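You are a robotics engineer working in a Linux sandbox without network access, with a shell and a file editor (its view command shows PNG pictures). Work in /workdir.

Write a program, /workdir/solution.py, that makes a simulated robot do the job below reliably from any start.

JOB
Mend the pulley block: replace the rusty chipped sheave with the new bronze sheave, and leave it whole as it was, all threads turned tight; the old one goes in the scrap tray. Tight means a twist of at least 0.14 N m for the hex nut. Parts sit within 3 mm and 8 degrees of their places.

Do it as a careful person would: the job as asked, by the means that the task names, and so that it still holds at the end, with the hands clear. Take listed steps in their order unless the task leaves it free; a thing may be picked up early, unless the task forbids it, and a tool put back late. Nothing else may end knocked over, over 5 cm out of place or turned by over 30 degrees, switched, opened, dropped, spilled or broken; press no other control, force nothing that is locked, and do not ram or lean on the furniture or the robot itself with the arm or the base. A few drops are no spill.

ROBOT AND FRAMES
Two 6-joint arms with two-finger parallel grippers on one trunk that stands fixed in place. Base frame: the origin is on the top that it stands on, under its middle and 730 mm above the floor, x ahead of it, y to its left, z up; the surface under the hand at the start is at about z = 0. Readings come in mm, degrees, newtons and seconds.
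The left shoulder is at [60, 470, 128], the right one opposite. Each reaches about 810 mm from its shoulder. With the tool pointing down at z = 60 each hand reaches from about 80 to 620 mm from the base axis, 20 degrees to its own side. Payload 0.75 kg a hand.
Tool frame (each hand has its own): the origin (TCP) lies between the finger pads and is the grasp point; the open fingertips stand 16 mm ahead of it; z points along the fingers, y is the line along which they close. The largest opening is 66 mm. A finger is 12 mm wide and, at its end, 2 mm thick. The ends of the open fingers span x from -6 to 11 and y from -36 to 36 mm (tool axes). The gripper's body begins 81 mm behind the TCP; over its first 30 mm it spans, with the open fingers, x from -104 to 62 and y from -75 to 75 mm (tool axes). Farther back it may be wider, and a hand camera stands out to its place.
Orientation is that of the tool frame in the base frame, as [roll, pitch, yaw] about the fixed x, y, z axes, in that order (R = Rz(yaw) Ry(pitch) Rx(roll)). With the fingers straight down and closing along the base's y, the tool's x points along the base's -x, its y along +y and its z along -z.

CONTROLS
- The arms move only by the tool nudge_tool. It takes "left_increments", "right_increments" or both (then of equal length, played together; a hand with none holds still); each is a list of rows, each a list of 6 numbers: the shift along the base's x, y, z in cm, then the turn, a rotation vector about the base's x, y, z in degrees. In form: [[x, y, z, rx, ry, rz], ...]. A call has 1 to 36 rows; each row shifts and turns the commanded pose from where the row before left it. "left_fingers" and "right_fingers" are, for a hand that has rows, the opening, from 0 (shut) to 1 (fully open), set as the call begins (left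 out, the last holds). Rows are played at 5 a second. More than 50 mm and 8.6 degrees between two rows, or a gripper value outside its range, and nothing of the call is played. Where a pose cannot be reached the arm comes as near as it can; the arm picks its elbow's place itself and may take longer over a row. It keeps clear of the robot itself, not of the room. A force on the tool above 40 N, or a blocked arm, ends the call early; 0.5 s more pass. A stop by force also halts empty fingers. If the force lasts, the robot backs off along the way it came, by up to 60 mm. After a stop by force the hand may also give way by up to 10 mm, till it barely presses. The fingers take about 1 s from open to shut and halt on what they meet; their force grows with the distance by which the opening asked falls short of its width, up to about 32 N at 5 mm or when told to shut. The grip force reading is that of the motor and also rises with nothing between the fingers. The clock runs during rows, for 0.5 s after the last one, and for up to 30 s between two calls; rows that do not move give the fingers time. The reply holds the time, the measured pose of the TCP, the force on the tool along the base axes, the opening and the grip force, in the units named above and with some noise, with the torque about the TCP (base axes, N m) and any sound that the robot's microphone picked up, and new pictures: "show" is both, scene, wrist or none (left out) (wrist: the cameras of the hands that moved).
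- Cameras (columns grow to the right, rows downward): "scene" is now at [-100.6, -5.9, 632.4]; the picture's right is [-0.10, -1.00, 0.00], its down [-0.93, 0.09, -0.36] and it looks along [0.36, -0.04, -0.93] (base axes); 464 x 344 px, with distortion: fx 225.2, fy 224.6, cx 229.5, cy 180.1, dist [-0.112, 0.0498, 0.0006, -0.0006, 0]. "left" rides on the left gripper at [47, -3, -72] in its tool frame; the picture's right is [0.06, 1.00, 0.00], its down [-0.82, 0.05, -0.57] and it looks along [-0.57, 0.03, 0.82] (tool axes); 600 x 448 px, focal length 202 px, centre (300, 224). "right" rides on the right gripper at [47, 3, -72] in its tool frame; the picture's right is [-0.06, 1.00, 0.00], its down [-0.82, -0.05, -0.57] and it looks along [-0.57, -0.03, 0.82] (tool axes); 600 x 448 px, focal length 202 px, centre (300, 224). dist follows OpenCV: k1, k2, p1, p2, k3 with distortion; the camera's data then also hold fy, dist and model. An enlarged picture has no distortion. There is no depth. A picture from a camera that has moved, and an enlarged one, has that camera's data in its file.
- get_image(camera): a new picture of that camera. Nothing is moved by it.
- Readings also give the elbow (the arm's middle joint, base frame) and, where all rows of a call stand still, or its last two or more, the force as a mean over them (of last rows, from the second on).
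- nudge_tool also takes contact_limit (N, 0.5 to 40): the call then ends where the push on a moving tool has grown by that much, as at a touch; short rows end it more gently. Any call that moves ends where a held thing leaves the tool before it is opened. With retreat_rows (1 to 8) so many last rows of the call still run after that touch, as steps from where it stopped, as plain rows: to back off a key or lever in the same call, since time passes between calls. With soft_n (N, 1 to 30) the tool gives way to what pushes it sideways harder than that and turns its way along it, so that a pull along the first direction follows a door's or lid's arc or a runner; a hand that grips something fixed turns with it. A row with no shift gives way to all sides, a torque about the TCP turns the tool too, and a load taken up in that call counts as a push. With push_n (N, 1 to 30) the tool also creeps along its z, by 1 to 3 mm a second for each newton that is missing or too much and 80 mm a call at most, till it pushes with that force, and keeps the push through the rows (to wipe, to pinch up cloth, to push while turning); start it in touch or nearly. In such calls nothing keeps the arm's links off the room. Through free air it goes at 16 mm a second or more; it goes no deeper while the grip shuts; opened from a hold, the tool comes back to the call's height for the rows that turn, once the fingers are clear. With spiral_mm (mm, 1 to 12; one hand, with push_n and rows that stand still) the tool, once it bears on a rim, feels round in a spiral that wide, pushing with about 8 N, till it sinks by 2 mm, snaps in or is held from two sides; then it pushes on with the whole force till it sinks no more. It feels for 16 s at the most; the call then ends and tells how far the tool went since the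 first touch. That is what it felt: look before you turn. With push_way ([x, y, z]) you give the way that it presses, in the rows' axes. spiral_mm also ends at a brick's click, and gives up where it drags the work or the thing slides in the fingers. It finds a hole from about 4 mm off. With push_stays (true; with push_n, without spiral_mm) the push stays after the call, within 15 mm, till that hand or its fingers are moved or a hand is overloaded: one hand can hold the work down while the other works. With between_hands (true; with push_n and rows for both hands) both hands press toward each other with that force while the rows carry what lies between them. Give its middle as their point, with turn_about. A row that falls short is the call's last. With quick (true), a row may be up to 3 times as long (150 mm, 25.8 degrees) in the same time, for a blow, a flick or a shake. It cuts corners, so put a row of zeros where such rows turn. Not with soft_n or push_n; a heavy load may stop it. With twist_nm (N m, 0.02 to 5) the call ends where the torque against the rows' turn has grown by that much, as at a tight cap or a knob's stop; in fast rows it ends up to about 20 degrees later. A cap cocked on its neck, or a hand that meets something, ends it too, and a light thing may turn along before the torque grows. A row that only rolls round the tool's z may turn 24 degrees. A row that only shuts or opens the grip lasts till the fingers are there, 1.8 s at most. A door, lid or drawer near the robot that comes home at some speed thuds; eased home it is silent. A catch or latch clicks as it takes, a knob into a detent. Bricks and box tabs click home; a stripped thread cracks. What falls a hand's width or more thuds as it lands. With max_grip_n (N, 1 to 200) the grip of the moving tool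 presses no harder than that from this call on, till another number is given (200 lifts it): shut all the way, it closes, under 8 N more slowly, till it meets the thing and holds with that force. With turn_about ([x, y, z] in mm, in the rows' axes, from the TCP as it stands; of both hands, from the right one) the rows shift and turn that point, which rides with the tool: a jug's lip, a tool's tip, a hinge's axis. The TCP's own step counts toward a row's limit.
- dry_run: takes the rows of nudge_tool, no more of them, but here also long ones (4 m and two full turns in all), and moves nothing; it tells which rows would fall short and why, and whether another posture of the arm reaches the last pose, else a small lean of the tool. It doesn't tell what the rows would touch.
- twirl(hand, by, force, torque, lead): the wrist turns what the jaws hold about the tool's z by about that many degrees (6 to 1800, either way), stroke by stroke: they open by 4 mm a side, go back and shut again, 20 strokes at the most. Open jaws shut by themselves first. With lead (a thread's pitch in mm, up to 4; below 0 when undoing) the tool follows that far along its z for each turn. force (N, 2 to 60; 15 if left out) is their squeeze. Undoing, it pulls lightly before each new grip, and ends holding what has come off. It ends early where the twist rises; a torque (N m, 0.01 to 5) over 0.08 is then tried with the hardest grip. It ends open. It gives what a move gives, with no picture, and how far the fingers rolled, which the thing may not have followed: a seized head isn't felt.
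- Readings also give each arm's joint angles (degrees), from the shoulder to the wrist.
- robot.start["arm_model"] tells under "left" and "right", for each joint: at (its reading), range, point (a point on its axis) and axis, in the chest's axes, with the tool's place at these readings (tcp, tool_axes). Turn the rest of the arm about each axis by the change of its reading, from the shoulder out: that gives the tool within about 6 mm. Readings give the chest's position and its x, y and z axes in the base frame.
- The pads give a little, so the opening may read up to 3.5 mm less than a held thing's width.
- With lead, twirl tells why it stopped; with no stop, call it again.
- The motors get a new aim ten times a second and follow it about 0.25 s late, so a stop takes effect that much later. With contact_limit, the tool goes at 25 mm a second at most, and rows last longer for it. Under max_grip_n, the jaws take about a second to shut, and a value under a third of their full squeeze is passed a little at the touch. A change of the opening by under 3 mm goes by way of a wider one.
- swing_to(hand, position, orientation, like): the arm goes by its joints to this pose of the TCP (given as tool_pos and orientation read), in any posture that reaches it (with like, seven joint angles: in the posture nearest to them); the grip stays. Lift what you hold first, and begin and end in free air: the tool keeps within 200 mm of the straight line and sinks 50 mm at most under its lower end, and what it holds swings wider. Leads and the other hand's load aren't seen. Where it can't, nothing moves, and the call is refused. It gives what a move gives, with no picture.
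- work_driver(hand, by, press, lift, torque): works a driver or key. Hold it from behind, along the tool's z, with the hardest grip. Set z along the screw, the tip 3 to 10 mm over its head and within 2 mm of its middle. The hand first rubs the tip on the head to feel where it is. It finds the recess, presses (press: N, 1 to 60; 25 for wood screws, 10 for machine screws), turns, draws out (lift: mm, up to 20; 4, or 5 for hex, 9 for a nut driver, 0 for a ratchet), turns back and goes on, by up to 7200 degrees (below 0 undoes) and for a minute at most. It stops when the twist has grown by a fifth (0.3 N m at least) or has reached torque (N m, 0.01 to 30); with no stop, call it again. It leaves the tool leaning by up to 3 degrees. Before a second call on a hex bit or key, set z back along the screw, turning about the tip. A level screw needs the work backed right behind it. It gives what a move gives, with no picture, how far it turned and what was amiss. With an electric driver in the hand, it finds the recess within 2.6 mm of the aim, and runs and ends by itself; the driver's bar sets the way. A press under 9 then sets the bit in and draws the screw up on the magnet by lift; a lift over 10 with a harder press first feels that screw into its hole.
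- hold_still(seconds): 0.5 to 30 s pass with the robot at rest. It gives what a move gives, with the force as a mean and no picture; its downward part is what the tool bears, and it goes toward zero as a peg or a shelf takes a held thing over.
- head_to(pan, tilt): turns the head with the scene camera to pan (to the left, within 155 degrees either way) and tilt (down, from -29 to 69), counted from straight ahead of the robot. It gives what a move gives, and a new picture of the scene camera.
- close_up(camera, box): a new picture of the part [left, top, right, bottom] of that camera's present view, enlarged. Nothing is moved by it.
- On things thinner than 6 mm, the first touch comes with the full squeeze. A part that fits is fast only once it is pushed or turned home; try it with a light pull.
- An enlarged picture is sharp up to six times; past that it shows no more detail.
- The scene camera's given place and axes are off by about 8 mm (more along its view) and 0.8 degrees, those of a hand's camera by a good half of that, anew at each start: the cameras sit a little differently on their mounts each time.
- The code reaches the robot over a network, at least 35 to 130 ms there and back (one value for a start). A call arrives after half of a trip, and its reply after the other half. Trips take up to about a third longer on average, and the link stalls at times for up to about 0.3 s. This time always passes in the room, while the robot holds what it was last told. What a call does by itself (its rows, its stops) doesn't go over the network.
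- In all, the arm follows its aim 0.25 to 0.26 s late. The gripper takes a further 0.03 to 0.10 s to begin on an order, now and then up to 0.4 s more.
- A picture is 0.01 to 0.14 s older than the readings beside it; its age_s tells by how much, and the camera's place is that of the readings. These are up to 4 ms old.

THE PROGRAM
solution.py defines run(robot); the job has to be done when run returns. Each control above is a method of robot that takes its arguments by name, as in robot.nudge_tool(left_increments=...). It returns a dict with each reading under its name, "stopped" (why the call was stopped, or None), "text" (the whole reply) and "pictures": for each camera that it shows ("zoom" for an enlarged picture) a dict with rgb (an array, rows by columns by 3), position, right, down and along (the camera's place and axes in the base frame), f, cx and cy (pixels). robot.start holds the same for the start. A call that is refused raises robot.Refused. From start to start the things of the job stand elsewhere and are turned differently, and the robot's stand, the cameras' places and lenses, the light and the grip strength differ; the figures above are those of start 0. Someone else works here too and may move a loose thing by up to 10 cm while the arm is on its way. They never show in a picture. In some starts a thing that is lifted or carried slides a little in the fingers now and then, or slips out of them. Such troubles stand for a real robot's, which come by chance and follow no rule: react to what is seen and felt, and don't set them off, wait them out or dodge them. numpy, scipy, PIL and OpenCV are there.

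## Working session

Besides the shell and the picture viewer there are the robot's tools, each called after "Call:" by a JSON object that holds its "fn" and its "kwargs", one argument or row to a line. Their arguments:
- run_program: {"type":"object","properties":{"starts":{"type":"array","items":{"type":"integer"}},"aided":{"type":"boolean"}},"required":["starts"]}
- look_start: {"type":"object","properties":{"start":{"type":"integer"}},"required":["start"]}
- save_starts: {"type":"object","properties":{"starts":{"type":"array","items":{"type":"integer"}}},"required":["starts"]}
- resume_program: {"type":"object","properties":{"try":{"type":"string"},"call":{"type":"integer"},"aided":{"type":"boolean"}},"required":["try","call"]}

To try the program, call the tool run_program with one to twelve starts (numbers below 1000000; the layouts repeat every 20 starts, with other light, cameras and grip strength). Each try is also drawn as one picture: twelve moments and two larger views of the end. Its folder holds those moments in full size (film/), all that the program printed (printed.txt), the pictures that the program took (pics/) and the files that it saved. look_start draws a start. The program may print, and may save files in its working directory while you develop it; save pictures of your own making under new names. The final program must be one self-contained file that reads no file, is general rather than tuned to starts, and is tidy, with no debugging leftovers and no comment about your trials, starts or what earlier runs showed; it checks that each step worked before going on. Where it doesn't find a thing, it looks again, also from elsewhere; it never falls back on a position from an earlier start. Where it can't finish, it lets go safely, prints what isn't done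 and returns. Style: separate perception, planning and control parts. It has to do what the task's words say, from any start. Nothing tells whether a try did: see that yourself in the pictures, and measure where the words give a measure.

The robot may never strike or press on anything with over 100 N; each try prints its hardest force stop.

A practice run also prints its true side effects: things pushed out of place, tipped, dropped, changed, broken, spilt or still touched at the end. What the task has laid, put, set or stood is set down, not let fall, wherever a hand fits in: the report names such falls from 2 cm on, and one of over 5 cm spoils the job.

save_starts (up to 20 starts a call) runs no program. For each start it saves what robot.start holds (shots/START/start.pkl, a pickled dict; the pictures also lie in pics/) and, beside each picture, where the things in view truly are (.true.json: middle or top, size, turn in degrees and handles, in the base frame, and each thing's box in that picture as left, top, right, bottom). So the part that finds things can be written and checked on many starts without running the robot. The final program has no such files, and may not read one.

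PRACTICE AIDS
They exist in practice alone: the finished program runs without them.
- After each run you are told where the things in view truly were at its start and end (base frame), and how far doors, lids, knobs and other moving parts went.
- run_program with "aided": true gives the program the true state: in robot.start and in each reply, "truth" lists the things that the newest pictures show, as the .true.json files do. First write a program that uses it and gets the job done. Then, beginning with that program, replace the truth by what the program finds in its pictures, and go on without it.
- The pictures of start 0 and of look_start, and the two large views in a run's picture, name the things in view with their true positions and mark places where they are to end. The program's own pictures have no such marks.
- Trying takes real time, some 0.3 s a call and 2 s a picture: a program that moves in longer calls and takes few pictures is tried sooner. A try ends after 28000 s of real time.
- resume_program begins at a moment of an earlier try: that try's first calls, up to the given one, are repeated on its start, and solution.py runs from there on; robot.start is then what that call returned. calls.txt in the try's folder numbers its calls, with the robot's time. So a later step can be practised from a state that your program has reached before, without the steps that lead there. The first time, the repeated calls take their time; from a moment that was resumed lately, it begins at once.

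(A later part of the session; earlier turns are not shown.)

View /workdir/v/m.png

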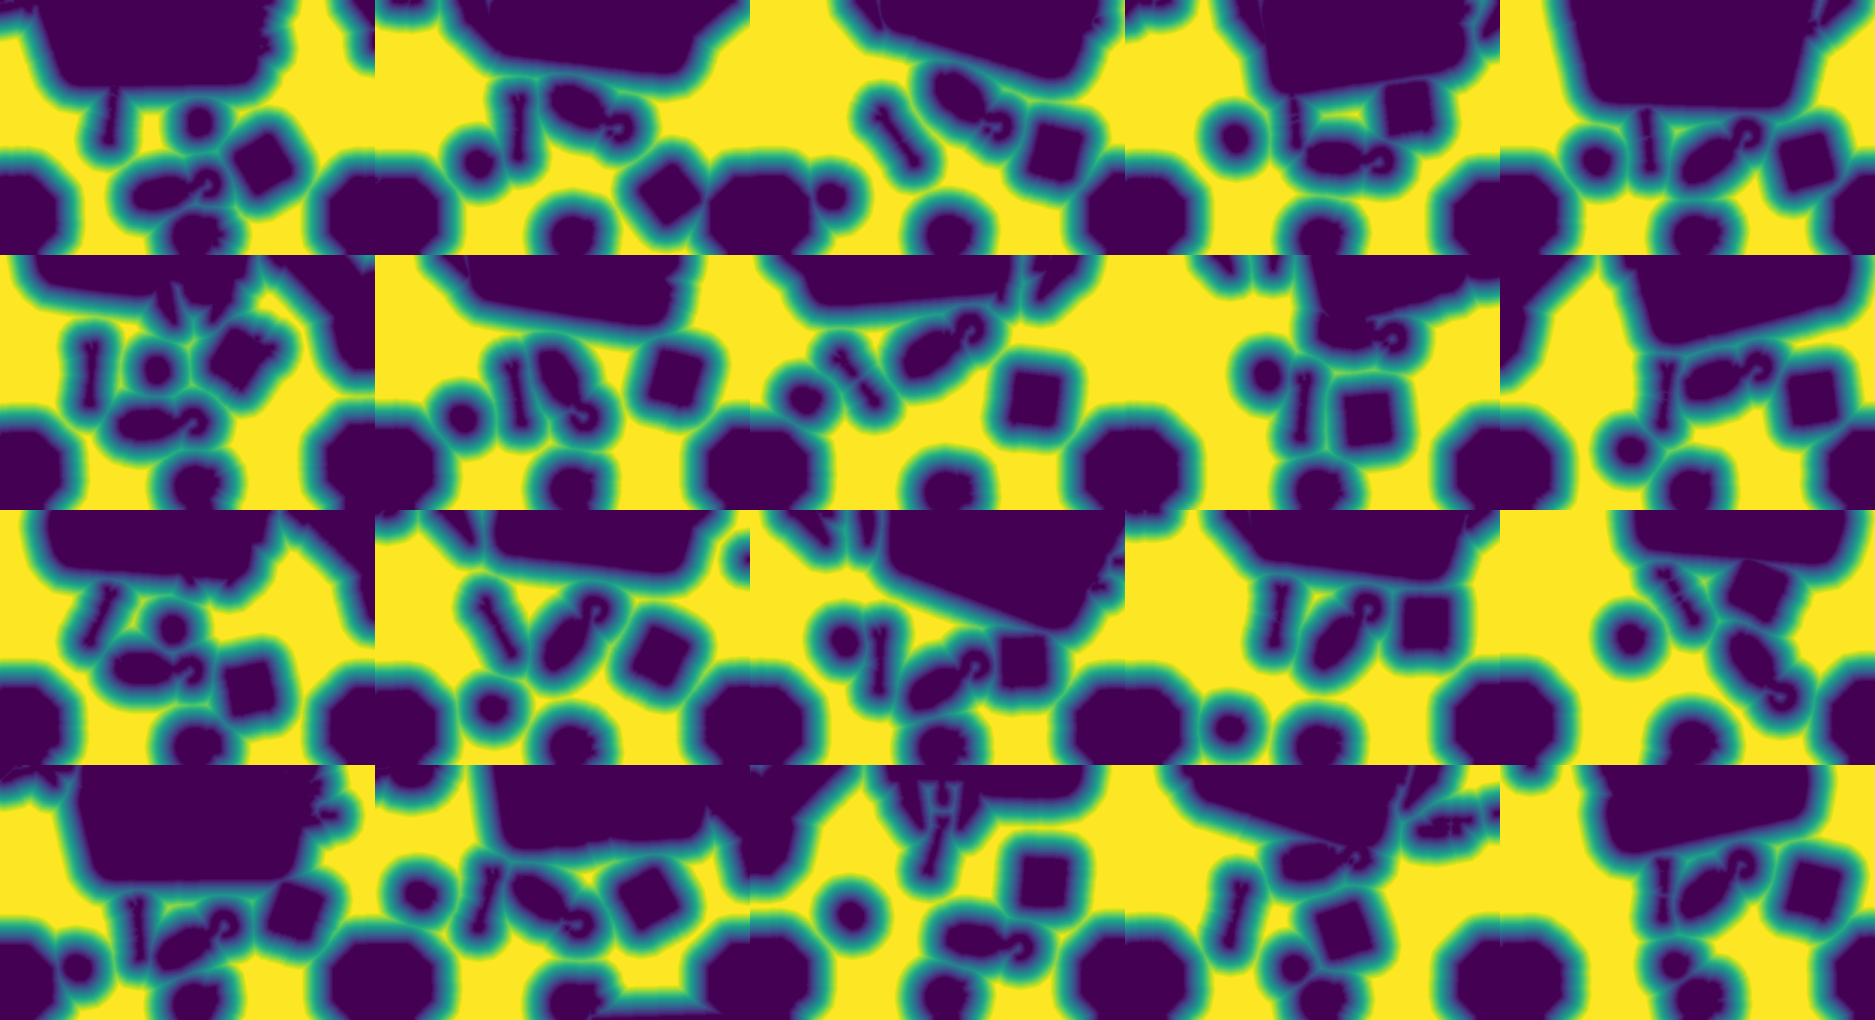

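Call:
{"fn": "run_program", "kwargs": {
  "starts": [3,5,9,12],
  "aided": true
}}

```text
start 3: the program ran to its end; ended at 160 s after 104 calls; force stops 0; side effects: none; picture: runs/011_start3/film.png
truly, at the start (base frame, mm): hook block middle [218.0, -81.0, 26.0], turned -92.0 degrees; new bronze sheave middle [270.0, 229.0, 10.0], turned -125.0 degrees; upper cheek middle [218.0, -35.0, 35.0], turned -92.0 degrees; hex nut middle [220.0, 11.0, 44.0], turned -92.0 degrees; hex nut middle [216.0, -81.0, 44.0], turned -92.0 degrees; rusty chipped sheave middle [218.0, -35.0, 17.0], turned -92.0 degrees; scrap top [355.0, -228.0, 4.0], turned -82.0 degrees; spanner middle [340.0, 72.0, 4.0], turned 5.0 degrees; scrap tray middle [355.0, -228.0, 13.0], turned -82.0 degrees; pulley block leaflet middle [576.0, -107.0, 133.0], turned -81.0 degrees
truly, at the end (base frame, mm): hook block middle [218.0, -76.0, 26.0], turned -116.0 degrees; new bronze sheave middle [270.0, 229.0, 10.0], turned -125.0 degrees; upper cheek middle [237.0, -33.0, 35.0], turned -116.0 degrees; hex nut middle [257.0, 8.0, 44.0], turned -135.0 degrees; rusty chipped sheave middle [237.0, -33.0, 17.0], turned -113.0 degrees; scrap top [355.0, -228.0, 4.0], turned -82.0 degrees; scrap tray middle [355.0, -228.0, 13.0], turned -82.0 degrees; spanner middle [340.0, 72.0, 4.0], turned 5.0 degrees; hank of rope middle [670.0, 380.0, 44.0], turned -78.0 degrees; pulley block leaflet middle [576.0, -107.0, 133.0], turned -81.0 degrees
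 did not shut on the first nut.
While trying to take off the first nut: the first nut does not turn.
While trying to take off the first nut: the first nut does not turn.
Not done: take off the first nut; take off the second nut; take off the upper cheek; put the rusty sheave in the scrap tray; put on the bronze sheave; put on the upper cheek; screw the first nut tight; screw the second nut tight.

start 5: the program ran to its end; ended at 149 s after 107 calls; force stops 0; side effects: none; picture: runs/011_start5/film.png
truly, at the start (base frame, mm): hook block middle [173.0, 77.0, 26.0], turned -87.0 degrees; new bronze sheave middle [320.0, 94.0, 10.0], turned 106.0 degrees; upper cheek middle [169.0, 123.0, 35.0], turned -87.0 degrees; rusty chipped sheave middle [169.0, 123.0, 17.0], turned -87.0 degrees; scrap top [339.0, -123.0, 4.0], turned -124.0 degrees; scrap tray middle [339.0, -123.0, 13.0], turned -124.0 degrees; spanner middle [315.0, 274.0, 4.0], turned -4.0 degrees; pulley block leaflet middle [671.0, 131.0, 133.0], turned -98.0 degrees
truly, at the end (base frame, mm): hook block middle [172.0, 78.0, 26.0], turned -131.0 degrees; new bronze sheave middle [320.0, 94.0, 10.0], turned 106.0 degrees; upper cheek middle [201.0, 114.0, 35.0], turned -131.0 degrees; hex nut middle [231.0, 149.0, 44.0], turned -131.0 degrees; hex nut middle [171.0, 80.0, 44.0], turned -145.0 degrees; scrap top [339.0, -123.0, 4.0], turned -124.0 degrees; spanner middle [315.0, 274.0, 4.0], turned -4.0 degrees; scrap tray middle [339.0, -123.0, 13.0], turned -124.0 degrees
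where it was.
While trying to take off the first nut: the pulley block is not where it was.
While trying to take off the first nut: the pulley block is not where it was.
Not done: take off the first nut; take off the second nut; take off the upper cheek; put the rusty sheave in the scrap tray; put on the bronze sheave; put on the upper cheek; screw the first nut tight; screw the second nut tight.

start 9: the program ran to its end; ended at 706 s after 472 calls; force stops 0; side effects: none; picture: runs/011_start9/film.png
truly, at the start (base frame, mm): hook block middle [302.0, -101.0, 26.0], turned -72.0 degrees; new bronze sheave middle [110.0, 154.0, 10.0], turned -43.0 degrees; upper cheek middle [286.0, -57.0, 35.0], turned -72.0 degrees; hex nut middle [272.0, -13.0, 44.0], turned -72.0 degrees; hex nut middle [300.0, -101.0, 44.0], turned -72.0 degrees; scrap top [242.0, -312.0, 4.0], turned -82.0 degrees; spanner middle [258.0, 67.0, 4.0], turned -6.0 degrees; scrap tray middle [242.0, -312.0, 13.0], turned -82.0 degrees; pulley block leaflet middle [582.0, -132.0, 133.0], turned -75.0 degrees
truly, at the end (base frame, mm): hook block middle [301.0, -101.0, 26.0], turned -73.0 degrees; upper cheek middle [285.0, -56.0, 35.0], turned -72.0 degrees; hex nut middle [271.0, -13.0, 44.0], turned -177.0 degrees; hex nut middle [299.0, -101.0, 44.0], turned -144.0 degrees; rusty chipped sheave middle [239.0, -311.0, 14.0], turned -128.0 degrees; scrap top [244.0, -313.0, 4.0], turned -82.0 degrees; scrap tray middle [244.0, -313.0, 13.0], turned -82.0 degrees; spanner middle [258.0, 67.0, 4.0], turned -6.0 degrees; pulley block leaflet middle [582.0, -132.0, 133.0], turned -75.0 degrees; hank of rope middle [670.0, 330.0, 44.0], turned -78.0 degrees
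While trying to put on the bronze sheave: the bronze sheave is not where it was.
The pulley block is mended.

start 12: the program ran to its end; ended at 246 s after 151 calls; force stops 0; side effects: none; picture: runs/011_start12/film.png
truly, at the start (base frame, mm): hook block middle [183.0, -25.0, 26.0], turned -59.0 degrees; new bronze sheave middle [283.0, 248.0, 10.0], turned 114.0 degrees; upper cheek middle [157.0, 14.0, 35.0], turned -59.0 degrees; scrap top [228.0, -217.0, 4.0], turned -88.0 degrees; scrap tray middle [228.0, -217.0, 13.0], turned -88.0 degrees; pulley block leaflet middle [535.0, -149.0, 133.0], turned -110.0 degrees; spanner middle [235.0, 160.0, 4.0], turned -1.0 degrees
truly, at the end (base frame, mm): hook block middle [188.0, -32.0, 26.0], turned -90.0 degrees; new bronze sheave middle [283.0, 248.0, 10.0], turned 114.0 degrees; upper cheek middle [185.0, 15.0, 35.0], turned -90.0 degrees; hex nut middle [185.0, 61.0, 44.0], turned -108.0 degrees; scrap top [228.0, -217.0, 4.0], turned -88.0 degrees; scrap tray middle [228.0, -217.0, 13.0], turned -88.0 degrees; spanner middle [235.0, 160.0, 4.0], turned -1.0 degrees; pulley block leaflet middle [535.0, -149.0, 133.0], turned -110.0 degrees; hank of rope middle [670.0, 430.0, 44.0], turned -78.0 degrees
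e off the second nut: the second nut does not turn.
While trying to take off the second nut: the second nut does not turn.
While trying to take off the second nut: the second nut does not turn.
Not done: take off the second nut; take off the upper cheek; put the rusty sheave in the scrap tray; put on the bronze sheave; put on the upper cheek; screw the first nut tight; screw the second nut tight.
```

```bash
cd /workdir; cut -c1-190 runs/011_start3/out.txt | head -60; grep -h "stroke\|While" runs/011_start5/out.txt runs/011_start12/out.txt | cut -c1-120
```

```text
   [0] fit <lambda> n=145 share=0.99
   [0] fit <lambda> n=146 share=1.00
   [3] l move to [300. 390. 220.] err [-2.5 -0.7  2.9] [-0.   0.1 -0. ] F [ 2.3 -1.3  2. ] w 65.9 
   [4] r move to [ 300. -390.  220.] err [-0.4  0.8  1.6] [ 0.3 -0.1  0.1] F [3.7 1.7 2.8] w 65.9 
STEP take off the first nut 7.0
   [6] fit closed_block_outline n=333 share=0.94
   [6] survey [('pulley block', (214.0, -37.0, 87))] missing []
   [7] l move to [216.5   8.4  88. ] err [-0.3  0.9  0.9] [-0.3 -0.2  0. ] F [-2.3  8.7 -3.2] w 65.9 
   [8] fit <lambda> n=145 share=0.99
   [9] fit closed_block_outline n=245 share=0.97
   [9] look pulley block at [215.3 -38.4] 87.9 moved [ 1.5 -1. ] 1.3 tool z 92.1 tilt 1.6
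   [10] l move to [215.5   8.5  72.2] err [ 1.1 -0.8 -1.3] [ 0.2 -0.  -0.1] F [ 0.   2.5 -0.7] w 32.0 
   [11] fit closed_block_outline n=208 share=0.99
   [11] look pulley block at [214.  -37.9] 87.7 moved [ 0.2 -0.4] -0.2 tool z 70.8 tilt 0.4
   [12] fit nut_outline n=66 share=0.88
lift 0.0 0.06805677074731875
   [13] l trim err [ 1.6 -0.8 -2.7] [-0.7 -0.4  0.1] dq [ -0.1  -0.4   1.3   0.1  -1.9 -30.1] sag [-0.  -0.1  0.2  0.  -0.1 -0. ]
   [14] l move to [215.8   8.1  58.7] err [-0.2 -0.5  1.2] [-0.3 -0.1  0.2] F [ 2.1 -5.7  0.8] w 32.0 
   [15] fit closed_block_outline n=199 share=0.96
   [15] look pulley block at [214.3 -37.9] 87.8 moved [ 0.4 -0.1] 0.1 tool z 60.2 tilt 0.4
   [16] l trim err [-0.1  0.1  2. ] [-0.2 -0.4 -0.1] dq [ 0.  -0.1  0.  -0.3  0.1 -0.1] sag [-0.1  0.1  0.1  0.1 -0.1 -0.1]
   [17] l trim err [-0.1 -0.2  0. ] [-0.3 -0.3 -0. ] dq [-0.   0.1  0.1  0.1 -0.4 -0. ] sag [-0.   0.2  0.1  0.1  0.1 -0.1]
stroke True 0.11 58.7 118.1 0.292 12.2
   [20] nudge_tool t=30.2: stopped in row 6 (left hand): the held thing left the tool
stroke False 0.33 58.6 53.2 0.05 0.0
While trying to take off the first nut: the first nut does not turn.
   [21] l move to [214.9   7.7  80. ] err [ 0.5 -2.   6.8] [-0.9 -0.3  1.5] F [ 1.4 -5.6  0.1] w 0.0 
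   [22] l move to [300. 390. 220.] err [-1.  -2.3 11.9] [-0.4 -1.1  1.5] F [-0.6 -0.4 -0.4] w 0.0 
STEP take off the first nut 35.2
   [24] fit closed_block_outline n=337 share=0.95
   [24] survey [('pulley block', (219.0, -37.0, 81))] missing []
   [25] l move to [226.    8.3  88. ] err [ 1.8 -1.3  7.9] [ 0.4 -1.1  1.3] F [-1.6  2.7 -0.7] w 65.9 
   [26] fit closed_block_outline n=232 share=0.99
   [26] look pulley block at [218.4 -36.6] 81.7 moved [-0.2  0.5] 1.0 tool z 95.5 tilt 1.2
   [27] l move to [225.3   8.4  72.2] err [ 2.6 -0.3  3.6] [ 0.3 -0.8  1.3] F [-1.9  3.6 -2.5] w 31.7 
   [28] fit closed_block_outline n=213 share=0.96
   [28] look pulley block at [218.9 -37. ] 81.7 moved [0.2 0.1] -0.0 tool z 76.1 tilt 0.9
   [29] fit nut_outline n=69 share=0.92
lift 0.33124709504795147 -0.09963998007188479
   [30] l trim err [ 1.8 -1.2  1.2] [ 0.  -0.6  0.9] dq [ -0.   -0.   -0.2   0.4   0.  -17.2] sag [-0.4  0.5  1.1  0.9 -0.9 -1.5]
   [31] l move to [225.5   8.6  58.7] err [0.4 0.4 1.6] [-0.3 -0.5  0.7] F [-1.1 -1.6 -1. ] w 31.7 
   [32] fit closed_block_outline n=220 share=0.95
   [32] look pulley block at [218.5 -37.2] 81.9 moved [-0.4 -0.3] 0.2 tool z 60.3 tilt 0.5
   [33] l trim err [0.7 0.3 3. ] [-0.5 -0.4  0.3] dq [-0.  -0.2  0.1  0.  -0.1 -0.4] sag [-0.4  0.9  0.9  1.1 -0.7 -2. ]
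   [34] l trim err [-0.5  1.5  2.4] [-0.6 -0.2  0.3] dq [ 0.  -0.2  0.5  0.2 -0.3  0. ] sag [-0.4  1.2  0.6  1.1 -0.6 -2.2]
   [35] l trim err [-0.7  1.3 -1.7] [-0.2  0.   0.4] dq [-0.   0.6 -0.1  0.1 -0.  -0. ] sag [-0.4  1.   0.7  1.1 -0.9 -2.4]
   [36] l trim err [ 0.3 -1.2 -1.4] [-0.9 -0.2  0.1] dq [-0.  -0.  -0.1 -0.  -0.7 -0.3] sag [-0.4  0.9  0.7  1.1 -0.6 -2.4]
   [37] l trim err [-0.1 -0.5 -0.7] [-0.8 -0.2 -0.1] dq [ 0.  -0.1  0.  -0.   0.2 -0.1] sag [-0.4  0.9  0.7  1.1 -0.5 -2.4]
   [38] l trim err [-0.  -0.4 -0.6] [-0.8 -0.2 -0. ] dq [-0. -0.  0. -0.  0. -0.] sag [-0.4  0.9  0.7  1.1 -0.4 -2.4]
stroke True 0.04 58.1 93.9 0.301 12.6
   [41] nudge_tool t=63.0: stopped in row 5 (left hand): the held thing left the tool
stroke False 0.28 58.3 24.1 0.011 0.0
While trying to take off the first nut: the first nut does not turn.
   [42] l move to [225.1   8.6  80. ] err [-2.   0.4 -1.4] [-0.5  0.8 -1.3] F [-0.4  0.9 -1.8] w 0.0 
   [43] l move to [300. 390. 220.] err [ 0.7 -2.7  5.3] [-1.   0.1 -1.5] F [ 1.  -0.3 -1.6] w 0.0 
STEP take off the first nut 68.0
   [45] fit closed_block_outline n=330 share=0.93
   [45] survey [('pulley block', (224.0, -40.0, 74))] missing []
   [47] l move to [236.    4.1  88. ] err [-1.1  0.   2.7] [ 1.3 -0.1 -1.2] F [-2.9 10.1 -3.3] w 65.9 
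   [48] fit closed_block_outline n=222 share=0.97
stroke True 0.04 58.3 125.7 0.242 12.1
stroke True 1.05 58.4 -164.6 0.16 12.1
While trying to take off the first nut: the pulley block is not where it was.
stroke True 0.07 58.1 127.7 0.19 12.1
stroke True 1.09 58.4 -164.8 0.158 12.1
While trying to take off the first nut: the pulley block is not where it was.
stroke True 0.04 58.3 129.6 0.21 12.1
stroke True 1.06 58.4 -164.9 0.18 12.3
While trying to take off the first nut: the pulley block is not where it was.
stroke True 0.18 58.5 128.4 0.239 12.1
stroke True 1.2 58.7 -164.6 0.21 12.1
While trying to take off the first nut: the pulley block is not where it was.
stroke True 0.04 59.0 125.9 0.22 12.1
stroke True 1.05 59.0 -164.9 0.18 12.1
While trying to take off the first nut: the pulley block is not where it was.
stroke True 0.04 58.0 93.3 -0.07 12.0
stroke True 0.94 58.9 -165.0 -0.05 12.0
stroke True 1.89 60.6 -165.3 -0.01 12.0
stroke True 2.93 62.0 -164.9 -0.06 12.0
stroke True 3.97 63.2 -165.4 -0.06 12.0
stroke True 5.07 63.0 -164.9 -0.081 12.0
stroke True 6.11 64.4 -165.1 -0.051 12.0
stroke True 7.15 65.7 -164.9 -0.07 12.0
stroke True 7.2 66.3 -108.3 -0.02 12.0
stroke True 0.04 59.0 99.2 0.22 12.0
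stroke False 0.26 59.0 36.3 -0.04 0.0
While trying to take off the second nut: the second nut does not turn.
stroke True 0.04 59.2 143.0 0.239 12.2
stroke False 0.19 56.7 97.8 0.023 0.0
While trying to take off the second nut: the second nut does not turn.
stroke True 0.04 58.6 131.3 0.319 12.4
stroke False 0.24 58.6 74.2 0.026 0.0
While trying to take off the second nut: the second nut does not turn.
stroke True 0.04 57.9 119.9 0.218 12.6
stroke False 0.21 57.0 70.8 0.023 0.0
While trying to take off the second nut: the second nut does not turn.
stroke True 0.04 59.6 113.5 0.328 12.4
stroke False 0.22 59.7 62.0 -0.001 0.0
While trying to take off the second nut: the second nut does not turn.
```

```bash
cd /workdir; grep -v "fit \|move to\|^lift\|^stroke True" runs/011_start9/out.txt | cut -c1-170 | sed -n '1,220p'
```

```text
STEP take off the first nut 7.0
   [6] survey [('pulley block', (287.0, -46.0, -73))] missing []
   [10] look pulley block at [285.5 -60.6] -73.4 moved [ -1.7 -14.4] -0.8 tool z 91.0 tilt 2.4
   [12] look pulley block at [287.8 -46. ] -73.0 moved [0.5 0.1] 0.3 tool z 69.7 tilt 0.2
   [14] r trim err [-1.2  0.6  0.9] [-0.   0.7  0.1] dq [ -0.2  -0.1  -0.1   0.6   0.4 -30.2] sag [-0.   0.1 -0.3 -0.   0.1 -0. ]
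   [16] look pulley block at [288.1 -46.2] -73.2 moved [ 0.2 -0.2] -0.2 tool z 60.0 tilt 0.2
   [17] r trim err [-0.1 -0.  -0.4] [-0.6  0.5 -0.1] dq [ 0.   0.2 -0.   0.2  0.7  0.1] sag [-0.  -0.   0.  -0.  -0.  -0.1]
   [23] look pulley block at [288.1 -46.4] -73.0 moved [-0.  -0.2] 0.2 tool z 59.5 tilt 0.6
recentre [-0.34 -0.64 -0.76] [ 0.52 -0.36 -0.96]
   [37] look pulley block at [288.3 -46.2] -72.6 moved [0.2 0.2] 0.4 tool z 62.5 tilt 0.6
recentre [-0.2  -0.19 -0.87] [ 0.45 -0.35 -1.03]
   [51] look pulley block at [288.4 -45.9] -72.3 moved [0.2 0.3] 0.2 tool z 66.4 tilt 0.5
recentre [ 0.18 -0.29 -1.67] [ 0.38 -0.26 -1.26]
   [54] r trim err [ 0.3 -0.5 -0.2] [-0.7  0.3 -0. ] dq [-0.1  0.3 -0.  -0.1  0.1 -0. ] sag [ 0.  -0.   0.1  0.  -0.1 -0.1]
   [55] r trim err [ 0.1 -0.4  0. ] [-0.7  0.4 -0. ] dq [ 0. -0. -0.  0.  0.  0.] sag [ 0.  -0.   0.1  0.1 -0.2 -0.1]
   [59] grip first nut [ 0.2 -0.  17.4] lean [ 1.  -0.2] changed [-0.3 -0.  -0.4] [-0.8 -1.4  0.6]
   [61] grip first nut [ 0.2  0.  17.3] lean [ 0.9 -0.4] changed [ 0.1  0.1 -0.1] [-0.2  0.2  0.1]
STEP take off the second nut 109.5
   [69] survey [('pulley block', (288.0, -46.0, -72))] missing []
   [72] look pulley block at [288.  -46.2] -72.5 moved [-0.3  0. ] -0.4 tool z 87.7 tilt 0.1
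   [74] look pulley block at [288.7 -46.7] -72.5 moved [ 0.4 -0.4] 0.1 tool z 71.5 tilt 0.3
   [76] r trim err [-0.2 -1.3 -1.2] [-0.3  0.7 -0.1] dq [ -0.3  -0.    0.2   0.7   0.5 -30.1] sag [-0.   0.2 -0.   0.  -0.1  0. ]
   [78] look pulley block at [289.1 -46.5] -72.5 moved [0.4 0.2] 0.0 tool z 56.7 tilt 0.2
   [79] r trim err [ 0.2 -0.1  0.2] [ 0.3 -0.2  0. ] dq [ 0.  -0.4  0.3  0.1 -0.1 -0. ] sag [-0.   0.2 -0.2  0.1  0.3  0. ]
   [85] look pulley block at [288.9 -46.7] -72.5 moved [-0.2 -0.2] 0.0 tool z 59.8 tilt 0.2
recentre [ 0.01  0.31 -1.08] [-0.23 -0.01 -0.78]
   [99] look pulley block at [288.9 -46.6] -72.3 moved [-0.   0.1] 0.1 tool z 63.6 tilt 0.6
recentre [-0.86 -1.23 -2.04] [-0.56  0.31 -0.82]
   [102] r trim err [-0.7 -0.8 -1.6] [-0.3  0.2 -0. ] dq [ 0.   0.5 -0.1  0.1  0.6 -0. ] sag [-0.   0.1 -0.2  0.   0.1  0.1]
   [103] r trim err [-0.2 -0.3 -0.3] [-0.1  0.1 -0.1] dq [-0.  -0.1 -0.  -0.1 -0.1  0.1] sag [-0.   0.  -0.2  0.  -0.  -0. ]
   [116] look pulley block at [288.5 -46.5] -72.3 moved [-0.4  0.1] -0.0 tool z 65.8 tilt 0.1
recentre [-0.38  0.05 -1.28] [-0.05  0.11 -0.22]
   [121] grip second nut [ 0.2 -0.  19.4] lean [0.6 0.3] changed [ 0.3 -0.   0.7] [ 0.6 -0.7 -0. ]
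   [123] grip second nut [ 0.2 -0.  19.5] lean [0.6 0.1] changed [-0.   0.   0.1] [-0.1 -0.   0.1]
STEP take off the upper cheek 213.2
   [131] survey [('pulley block', (288.0, -46.0, -72))] missing []
   [133] look pulley block at [288.  -46.6] -72.5 moved [ 0.1 -0.8] -0.3 tool z 86.9 tilt 0.5
   [135] look pulley block at [287.9 -46.5] -72.4 moved [-0.  -0.7] 0.1 tool z 70.6 tilt 0.1
   [137] look pulley block at [288.2 -46.9] -72.5 moved [ 0.3 -0.4] -0.0 tool z 50.7 tilt 0.1
   [140] grip upper cheek [ 3.3  0.  22.2] lean [0.2 0.3] changed [0.1 0.  0.1] [ 0.2 -0.1  0.2]
   [142] grip upper cheek [ 3.4  0.  22.2] lean [0.3 0.2] changed [ 0.1 -0.   0. ] [-0.1 -0.1  0. ]
STEP put the rusty sheave in the scrap tray 241.5
   [151] survey [('pulley block', (289.0, -46.0, -72)), ('scrap tray', (240.0, -303.0, 8))] missing []
   [153] look pulley block at [288.2 -46.7] -72.3 moved [-1.1 -0.6] -0.2 tool z 89.0 tilt 0.3
   [155] look pulley block at [289.9 -46.7] -72.3 moved [ 0.6 -0.6] -0.0 tool z 51.8 tilt 0.1
   [157] look pulley block at [289.7 -46.7] -72.4 moved [-0.3 -0.1] -0.1 tool z 25.7 tilt 0.0
   [158] r trim err [-0.2  1.   0.1] [-0.2 -0.1 -0.2] dq [ 0.1 -0.  -0.  -0.2  0.2  0.3] sag [-0.1  0.  -0.1  0.   0.1 -0.1]
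   [161] grip rusty sheave [ 2.9  0.  19. ] lean [0.1 0.2] changed [-0.5  0.   0. ] [0.2 0.1 0. ]
   [163] grip rusty sheave [ 2.9  0.  18.9] lean [0.1 0.2] changed [ 0.1 -0.  -0.1] [ 0. -0.  0.]
   [164] look scrap tray at [ 238.2 -294.5] 7.4 moved [-1.6  8.3] -0.7 tool z 63.4 tilt 0.2
   [166] grip rusty sheave [ 2.9 -0.  18.9] lean [0.2 0.2] changed [-0. -0.  0.] [ 0.  -0.1  0. ]
   [167] look scrap tray at [ 238.5 -295. ] 7.3 moved [ 0.3 -0.5] -0.1 tool z 59.1 tilt 0.2
STEP put on the bronze sheave 275.4
   [176] survey [('pulley block', (290.0, -46.0, -72)), ('bronze sheave', (114.0, 168.0, 7))] missing []
   [179] look bronze sheave at [115.  153.2] 7.2 moved [  0.9 -14.6] 0.0 tool z 89.8 tilt 1.8
While trying to put on the bronze sheave: the bronze sheave is not where it was.
STEP put on the bronze sheave 289.2
   [188] survey [('pulley block', (290.0, -46.0, -72)), ('bronze sheave', (109.0, 233.0, 11))] missing []
   [190] look bronze sheave at [103.5 239.6] 10.9 moved [-5.1  6.5] -0.0 tool z 84.6 tilt 0.9
   [192] look bronze sheave at [106.5 230. ] 10.9 moved [-2.1 -3.1] -0.0 tool z 42.6 tilt 0.7
   [193] l trim err [ 0.8  1.  -0.2] [-0.7 -0.3 -0.1] dq [ 0.8  0.   0.  -0.8 -0.3  0.5] sag [-0.1  0.2 -0.   0.2  0.1 -0.2]
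   [195] look bronze sheave at [106.  228.9] 10.9 moved [-0.5 -1.1] -0.0 tool z 17.6 tilt 0.5
   [196] l trim err [-0.1 -1.   0. ] [-1.   0.1 -0.3] dq [ 0.1 -0.3 -0.   0.  -1.1 -0.2] sag [-0.1  0.3 -0.2  0.1  0.3  0.1]
   [199] grip bronze sheave [ 1.   0.  19.3] lean [-0.4 -0.7] changed [-1.5  0.   0.6] [-0.3 -0.3  0. ]
   [201] grip bronze sheave [ 1.3  0.1 19.1] lean [-0.6 -0.9] changed [ 0.2  0.1 -0.3] [-0.2  0.2  0. ]
   [211] survey [('pulley block', (290.0, -46.0, -72)), ('bronze sheave', (148.0, 34.0, 110))] missing []
   [213] look bronze sheave at [149.  36.] 110.0 moved [1.3 2.2] 0.0 tool z 96.2 tilt 0.2
   [215] look bronze sheave at [147.3  33.2] 110.0 moved [-0.4 -0.5] -0.0 tool z 41.4 tilt 0.4
   [216] r trim err [ 0.6  2.  -2.2] [ 0.1 -0.1  0. ] dq [-0.  -0.4  1.1 -0.2 -1.2 -0.2] sag [-0.  -0.1  0.1  0.1 -0.  -0.1]
   [218] look bronze sheave at [147.2  33.6] 110.0 moved [-0.1  0.4] -0.0 tool z 17.9 tilt 0.3
   [219] r trim err [0.2 2.1 2.3] [0.1 0.4 0.2] dq [-0.   0.  -0.7  0.1  0.4 -0.2] sag [ 0.  -0.1  0.4 -0.1 -0.2  0.1]
   [220] r trim err [ 0.1  0.4 -0.1] [-0.1  0.4  0.1] dq [-0.   0.   0.5 -0.  -0.3  0.1] sag [ 0.  -0.1  0.4 -0.1 -0.2  0.2]
   [223] grip bronze sheave [ 3.8 -0.1 17.7] lean [-0.7  0.9] changed [ 0.8 -0.1 -0.9] [ 0.6  0.8 -0. ]
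   [225] grip bronze sheave [ 3.8 -0.1 17.7] lean [-0.6  0.8] changed [-0.  0.  0.] [-0.1 -0.1  0. ]
   [226] look pulley block at [289.  -46.4] -72.2 moved [-0.6 -0.5] 0.1 tool z 75.7 tilt 1.2
   [228] look pulley block at [289.8 -46.1] -72.4 moved [0.8 0.2] -0.1 tool z 60.9 tilt 0.9
   [229] r trim err [-0.5 -1.  -0.2] [-0.4 -0.2 -0.2] dq [-0.  -0.   0.  -0.3  0.3  0.4] sag [ 0.  -0.1  0.1 -0.1  0.   0.1]
   [230] look pulley block at [290.  -46.2] -72.4 moved [ 0.2 -0.1] -0.1 tool z 61.0 tilt 0.7
   [231] r trim err [0.4 0.4 0.2] [-0.1 -0.5 -0.3] dq [ 0.  -0.  -0.1 -0.1 -0.3  0.1] sag [ 0.  -0.1  0.1 -0.1  0.1 -0.1]
   [232] look pulley block at [290.1 -46.2] -72.5 moved [0.2 0.1] -0.1 tool z 61.3 tilt 0.5
entered 6.436776752296794
slid -0.7367166824537321
STEP put on the upper cheek 363.7
   [241] survey [('pulley block', (289.0, -46.0, -72)), ('upper cheek', (135.0, -114.0, -72))] missing []
   [243] look upper cheek at [ 134.3 -110.7] -72.7 moved [-0.4  3.8] -0.7 tool z 86.6 tilt 0.7
   [245] look upper cheek at [ 135.6 -115.2] -72.8 moved [ 0.9 -0.8] -0.2 tool z 36.7 tilt 0.1
   [247] look upper cheek at [ 135.6 -115.8] -72.8 moved [ 0.  -0.6] 0.0 tool z 21.7 tilt 0.2
   [248] r trim err [0.3 0.1 1.8] [ 0.1  0.  -0. ] dq [ 0.2 -0.4  0.   0.2  0.3  0.1] sag [ 0.3  0.1  0.2 -0.2 -0.1  0.3]
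   [249] r trim err [-0.2 -0.7  0.4] [-0.2  0.1  0. ] dq [ 0.1  0.2  0.1 -0.   0.   0. ] sag [ 0.2  0.1  0.2 -0.1 -0.1  0.3]
   [252] grip upper cheek [ 2.  -0.  23.1] lean [0.4 0.3] changed [-0.1 -0.   0. ] [ 0.1 -0.2  0.2]
   [254] grip upper cheek [ 1.9 -0.  23. ] lean [0.  0.1] changed [-0.1 -0.  -0.1] [-0.2  0.4 -0. ]
   [255] look pulley block at [288.3 -48.6] -72.7 moved [-1.1 -2.9] -0.2 tool z 85.4 tilt 0.7
   [259] r trim err [-0.  -0.5  0.3] [-0.4  0.1 -0. ] dq [-0.  -0.  -0.   0.   0.3  0. ] sag [ 0.2 -0.2  0.6 -0.1 -0.3  0.1]
   [261] r trim err [-0.5 -0.2  0.4] [-0.3  0.1 -0. ] dq [ 0.  -0.1  0.   0.1  0.  -0. ] sag [ 0.2 -0.2  0.6 -0.1 -0.4  0.1]
   [263] r trim err [-0.   0.3  0.9] [-0.2  0.   0. ] dq [ 0.   0.  -0.2 -0.1  0.1  0. ] sag [ 0.2 -0.2  0.7 -0.1 -0.5  0.1]
entered 6.350354345697525
slid 0.5899575026610471
STEP screw the first nut tight 405.4
   [273] survey [('pulley block', (289.0, -45.0, -72)), ('first nut', (226.0, -115.0, 3))] missing []
   [275] look first nut at [ 223.7 -116.7] -59.5 moved [-2.6 -2. ] -62.9 tool z 87.2 tilt 0.0
   [277] look first nut at [ 226.8 -114.4] -59.7 moved [0.5 0.3] -0.2 tool z 30.4 tilt 0.2
   [279] look first nut at [ 227.2 -114.2] -59.6 moved [0.4 0.1] 0.1 tool z 17.8 tilt 0.2
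   [280] r trim err [ 0.1 -0.   0.5] [-0.   0.2 -0.1] dq [ 0.  -0.   0.1  0.2  0.3 -0. ] sag [ 0.2 -0.1  0.5 -0.  -0.3  0.3]
   [283] grip first nut [ 0.4 -0.  17.5] lean [-0.4  0.4] changed [ 0.4 -0.  -0.2] [0.2 0.5 0.4]
   [285] grip first nut [ 0.5 -0.1 18.9] lean [-0.3  0.4] changed [ 0.1 -0.   1.4] [ 0.1 -0.1  0.1]
   [286] look pulley block at [290.6 -49.6] -72.7 moved [ 2.  -4.2] -0.5 tool z 80.8 tilt 1.5
   [288] look pulley block at [290.6 -50. ] -72.7 moved [ 0.1 -0.4] 0.1 tool z 75.5 tilt 0.3
   [289] r trim err [ 0.7 -0.3  0.8] [-0.5 -0.1  0.1] dq [-0.   0.   0.  -0.4  0.6  0.2] sag [ 0.2 -0.2  0.7  0.1 -0.4  0.3]
   [290] look pulley block at [290.4 -50.3] -72.7 moved [-0.2 -0.3] -0.0 tool z 75.6 tilt 1.0
   [291] r trim err [0.4 0.1 0.3] [-0.5  0.1 -0.2] dq [ 0.   0.1 -0.   0.2  0.1  0.3] sag [ 0.2 -0.2  0.8  0.1 -0.4  0.1]
   [292] look pulley block at [290.5 -50.4] -72.7 moved [ 0.  -0.2] -0.0 tool z 74.9 tilt 1.1
entered 1.8973359065970925
   [298] look pulley block at [290.7 -50.5] -73.1 moved [ 0.2 -0. ] -0.4 tool z 66.7 tilt 2.0
recentre [-0.33  1.   -1.93] [ 1.92 -0.69 -0.31]
   [301] r trim err [0.5 1.  1.3] [-1.7  0.8  0.2] dq [ 0.   0.2 -0.1  0.2 -0.1 -0.2] sag [ 0.2 -0.1  0.8  0.1 -0.5  0.1]
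   [302] r trim err [ 0.1  0.9 -1.1] [-1.9  1.   0.1] dq [ 0.   0.3  0.   0.1 -0.   0. ] sag [ 0.2 -0.2  0.8  0.1 -0.5  0.2]
   [303] r trim err [ 0.6  0.5 -0.2] [-2.   0.9 -0.1] dq [-0.  -0.1 -0.1 -0.1  0.2  0.2] sag [ 0.2 -0.3  0.9  0.1 -0.5  0.1]
   [304] r trim err [-0.3  0.9  0.2] [-1.9  1.   0.4] dq [ 0.1 -0.   0.   0.1  0.  -0.4] sag [ 0.2 -0.2  0.9  0.1 -0.6  0.3]
   [305] r trim err [-0.  -0.2  0.4] [-2.2  1.1  0.2] dq [-0.1  0.  -0.1 -0.1  0.3  0.1] sag [ 0.2 -0.2  0.9  0.  -0.7  0.4]
   [306] r trim err [ 0.7 -0.1  0.6] [-2.2  0.9 -0.4] dq [-0.   0.  -0.1 -0.1 -0.   0.6] sag [ 0.2 -0.2  0.9  0.1 -0.8  0.1]
   [319] look pulley block at [291.3 -50.3] -73.1 moved [0.6 0.2] 0.1 tool z 63.4 tilt 1.8
recentre [ 0.35 -0.   -1.78] [ 1.6  -0.84 -0.09]
   [322] r trim err [-0.6  0.7  1.4] [-1.8  0.7 -0.1] dq [ 0.1  0.  -0.   0.  -0.1  0.2] sag [ 0.2 -0.1  0.9  0.1 -0.9  0. ]
   [323] r trim err [ 0.1  1.  -1.1] [-2.2  0.8  0.1] dq [ 0.   0.6 -0.4 -0.1  0.2 -0.2] sag [ 0.2 -0.4  1.1  0.  -1.1  0. ]
   [324] r trim err [ 0.8  1.4 -0.6] [-0.1 -0.8  0.1] dq [ 0.  -1.5  2.3 -0.2 -3.4  0. ] sag [ 0.2 -0.4  1.2  0.1 -1.   0. ]
   [325] r trim err [-0.3  0.3 -0.3] [-0.4 -0.5  0.1] dq [ 0.  -0.   0.   0.1  0.5 -0. ] sag [ 0.2 -0.4  1.2  0.1 -1.   0.1]
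   [334] look pulley block at [291.5 -50.1] -73.0 moved [0.2 0.2] 0.0 tool z 58.9 tilt 0.6
recentre [0.62 0.43 0.56] [-0.01  0.63  0.3 ]
   [340] look pulley block at [291.9 -49.8] -73.2 moved [0.5 0.2] -0.1 tool z 59.0 tilt 0.9
recentre [ 0.18 -0.39 -0.34] [-0.23  0.85  0.25]
   [343] nudge_tool t=523.5: stopped in row 17 (right hand): the torque grew by the amount asked
stroke False 0.4 59.1 -70.1 -0.141 11.9
   [347] look pulley block at [292.6 -49.8] -73.9 moved [0.6 0.1] -0.7 tool z 60.5 tilt 1.3
recentre [ 0.15  0.36 -1.85] [-0.58  1.15 -0.37]
   [350] r trim err [-1.2 -0.7  8.1] [ 2.  -2.   0.3] dq [ 0.  -1.5  1.1 -0.1 -1.2 -0.2] sag [ 0.1  0.   0.8  0.1 -0.6  0.3]
   [351] r trim err [0.4 0.9 7.1] [ 2.5 -2.4  0. ] dq [-0.   0.1  0.1 -0.1 -0.9  0.3] sag [ 0.1  0.5  0.7  0.1 -0.3  0.4]
   [352] r trim err [0.1 0.7 3.8] [ 2.2 -2.2  0.2] dq [ 0.   0.4  0.   0.  -0.1 -0.1] sag [ 0.1  0.7  0.7  0.  -0.2  0.5]
   [353] r trim err [-1.3 -0.7  2.5] [ 1.9 -2.  -0.2] dq [ 0.1  0.   0.3 -0.   0.1  0.5] sag [ 0.1  1.   0.5  0.1 -0.1  0.4]
   [354] r trim err [-1.6 -2.2  0.9] [-0.8 -0.7 -0.2] dq [ 0.1  1.6 -2.2 -0.4  3.6  0.2] sag [ 0.   1.2  0.3  0.1 -0.2  0.3]
   [355] r trim err [0.1 0.7 1.1] [ 0.  -1.1  0.1] dq [-0.  -0.  -0.   0.1 -0.9 -0.4] sag [ 0.1  1.3  0.3  0.1 -0.2  0.4]
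tighten -67.8 -68.9 0.148 11.9 [ -5.2 -10.3  13. ] 59.5
tighten -66.3 -67.5 0.188 11.9 [-4.  -9.4 12.5] 59.3
tighten -64.8 -66.2 0.178 11.9 [-4.6 -9.1 12.4] 59.3
tighten -63.3 -64.9 0.262 12.2 [-5.1 -9.  13.1] 59.2
   [365] look pulley block at [292.8 -49.4] -73.6 moved [0.2 0.3] 0.3 tool z 78.7 tilt 1.5
STEP screw the second nut tight 551.1
   [370] survey [('pulley block', (290.0, -46.0, -74)), ('second nut', (192.0, -15.0, 3))] missing []
   [372] look second nut at [195.2 -18.2] -58.5 moved [ 3.4 -3. ] -61.6 tool z 87.4 tilt 1.6
   [374] look second nut at [191.9 -14. ] -58.5 moved [-0.   1.2] -0.1 tool z 30.9 tilt 1.1
   [376] look second nut at [191.9 -13.7] -58.5 moved [0.  0.3] 0.0 tool z 17.1 tilt 0.6
   [377] r trim err [ 0.7 -0.6 -0. ] [-0.2 -0.5 -0.2] dq [ 0.1  0.  -0.1  0.1 -0.1  0.4] sag [-0.5  0.7  1.   1.4 -1.2 -0.9]
   [378] r trim err [ 0.8 -0.2  0.2] [-0.2 -0.6 -0.2] dq [ 0.  -0.  -0.  -0.1 -0.   0.1] sag [-0.5  0.7  1.   1.6 -1.2 -1.1]
   [379] r trim err [-0.2  0.3  0.3] [-0.  -0.2  0.1] dq [-0.   0.  -0.   0.4  0.  -0.5] sag [-0.5  0.7  1.   1.6 -1.3 -1.1]
   [382] grip second nut [ 0.1 -0.  17.4] lean [-0.7  0.4] changed [ 0.  -0.  -0.3] [0.6 0.7 0.3]
   [384] grip second nut [ 0.5 -0.1 19.2] lean [-0.3  0.3] changed [ 0.4 -0.   1.8] [-0.1 -0.4 -0. ]
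   [385] look pulley block at [289.8 -45.4] -73.3 moved [0.1 0.2] 0.2 tool z 77.2 tilt 3.0
   [387] look pulley block at [290.  -45.4] -73.4 moved [ 0.2 -0. ] -0.1 tool z 72.9 tilt 2.1
   [388] r trim err [-2.   2.  -0.5] [1.4 1.9 0.5] dq [-0.2 -0.   0.   0.5  0.1 -0.2] sag [ 0.1  0.7  0.6  0.5 -0.5  0. ]
   [389] look pulley block at [289.9 -45.3] -73.4 moved [-0.1  0.2] -0.0 tool z 73.1 tilt 2.6
   [390] r trim err [-1.3  1.9  0.3] [1.6 1.9 0.4] dq [-0.1 -0.1  0.   0.1 -0.1 -0.1] sag [ 0.1  0.7  0.6  0.1 -0.3  0.5]
   [391] look pulley block at [289.5 -45.4] -73.4 moved [-0.4 -0.2] -0.0 tool z 73.4 tilt 2.7
   [392] r trim err [-0.4  0.2 -0. ] [1.1 2.  0.2] dq [-0.1  0.  -0.1 -0.2  0.5  0.3] sag [ 0.2  0.7  0.7 -0.2 -0.4  0.6]
   [393] look pulley block at [289.7 -45.4] -73.4 moved [ 0.2 -0. ] 0.0 tool z 73.8 tilt 2.6
   [394] r trim err [ 1.1  1.2 -0.4] [ 1.6  1.9 -0.2] dq [-0.2 -0.   0.1  0.1 -0.6  0.1] sag [ 0.3  0.7  0.6 -0.5 -0.   0.6]
   [395] look pulley block at [289.6 -45.4] -73.5 moved [-0.1  0. ] -0.0 tool z 73.3 tilt 2.7
   [396] r trim err [-0.4 -1.1 -0.3] [-0.   0.3 -0.1] dq [ 0.9  0.  -0.  -2.2  0.8  1.4] sag [ 0.3  0.7  0.6 -0.5 -0.3  0.7]
   [397] look pulley block at [289.6 -45.5] -73.7 moved [ 0.  -0.1] -0.2 tool z 73.1 tilt 0.7
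   [398] r trim err [ 0.   0.  -0.1] [ 0.3  0.2 -0. ] dq [-0.  -0.  -0.   0.1 -0.3 -0.1] sag [ 0.3  0.7  0.6 -0.6 -0.3  0.7]
   [399] look pulley block at [289.7 -45.5] -73.6 moved [ 0.1 -0. ] 0.0 tool z 73.3 tilt 0.6
entered 2.492411779557159
   [405] look pulley block at [288.7 -45.9] -72.7 moved [-1.  -0.3] 0.9 tool z 59.5 tilt 4.0
recentre [0.19 1.4  4.43] [ 2.98 -2.73 -0.43]
   [408] r trim err [-0.9  0.3 -2.4] [0.3 1.9 0.4] dq [-0.1 -2.5  4.3  0.8 -5.  -0.7] sag [ 0.4  0.4  0.9 -0.9 -0.6  0.9]
   [409] r trim err [-0.  -1.   2.6] [-0.1  0.6  0.3] dq [ 0.4 -0.6 -0.  -1.4  0.4  0.9] sag [ 0.5  0.5  0.9 -1.1 -0.8  1.2]
   [410] r trim err [-0.3  0.   0.6] [-0.   0.7 -0.2] dq [ 0.   0.2 -0.   0.2 -0.3  0.4] sag [ 0.5  0.6  0.9 -1.2 -0.9  1.1]
   [423] look pulley block at [289.4 -45.4] -73.1 moved [0.7 0.4] -0.4 tool z 56.7 tilt 0.6
recentre [1.41 0.38 4.11] [ 0.24 -0.5   0.36]
   [426] r trim err [ 0.6 -0.2 -1.3] [-0.1  0.4  0.2] dq [-0.  -0.1 -0.3 -0.4  0.3 -0.1] sag [ 0.5  0.4  1.1 -1.1 -1.   1.2]
   [427] r trim err [ 0.4 -0.1 -0.1] [-0.   0.4 -0. ] dq [-0.  -0.1 -0.1  0.1  0.1  0.2] sag [ 0.5  0.4  1.2 -1.1 -1.1  1.1]
   [432] look pulley block at [289.1 -44.9] -73.4 moved [-0.3  0.5] -0.3 tool z 56.8 tilt 0.6
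recentre [0.85 0.77 3.08] [ 0.17 -0.53  0.49]
   [435] r trim err [-0.4 -0.1 -0.1] [ 0.   0.3 -0. ] dq [ 0.1 -0.3 -0.1 -0.   0.1  0.1] sag [ 0.4  0.3  1.2 -1.1 -1.1  1.1]
   [440] look pulley block at [288.2 -45.1] -72.4 moved [-0.9 -0.2] 1.0 tool z 57.4 tilt 0.2
recentre [-0.74  0.18  1.5 ] [ 0.   -0.2   0.35]
   [443] r trim err [-0.3  1.9 -0. ] [0.9 0.4 0. ] dq [ 0.1 -0.3  0.2  0.3 -0.6  0. ] sag [ 0.4  0.4  1.1 -1.1 -0.7  1.1]
   [444] r trim err [-0.2 -0.3 -0.5] [0.3 0.4 0.3] dq [-0.  -0.   0.1 -0.3  0.4 -0.2] sag [ 0.4  0.4  1.  -1.2 -0.7  1.3]
   [451] look pulley block at [287.7 -45.7] -72.0 moved [-0.5 -0.6] 0.4 tool z 57.9 tilt 0.6
recentre [0.72 0.89 0.81] [-0.21 -0.53  0.24]
   [454] nudge_tool t=688.8: stopped in row 27 (right hand): the torque grew by the amount asked
stroke False -0.36 58.7 -30.6 -0.063 11.9
   [458] look pulley block at [288.4 -45.2] -72.2 moved [0.7 0.5] -0.2 tool z 58.4 tilt 3.0
recentre [-0.77 -0.02  0.23] [0.01 2.98 0.06]
tighten -27.2 -28.7 0.164 12.2 [-1.1 -3.7  5.4] 58.0
tighten -25.7 -27.3 0.158 12.2 [-1.9 -5.5  5.8] 57.9
tighten -24.2 -25.6 0.2 12.2 [ -3.7 -10.5   5.1] 57.9
tighten -22.7 -24.4 0.166 12.2 [-4.3 -8.7  3.9] 57.9
tighten -21.2 -22.8 0.262 12.2 [-0.2  0.1  8. ] 57.9
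   [470] look pulley block at [288.7 -45.3] -72.3 moved [ 0.3 -0.1] -0.1 tool z 83.3 tilt 7.0
The pulley block is mended.
cpu 21.9
```

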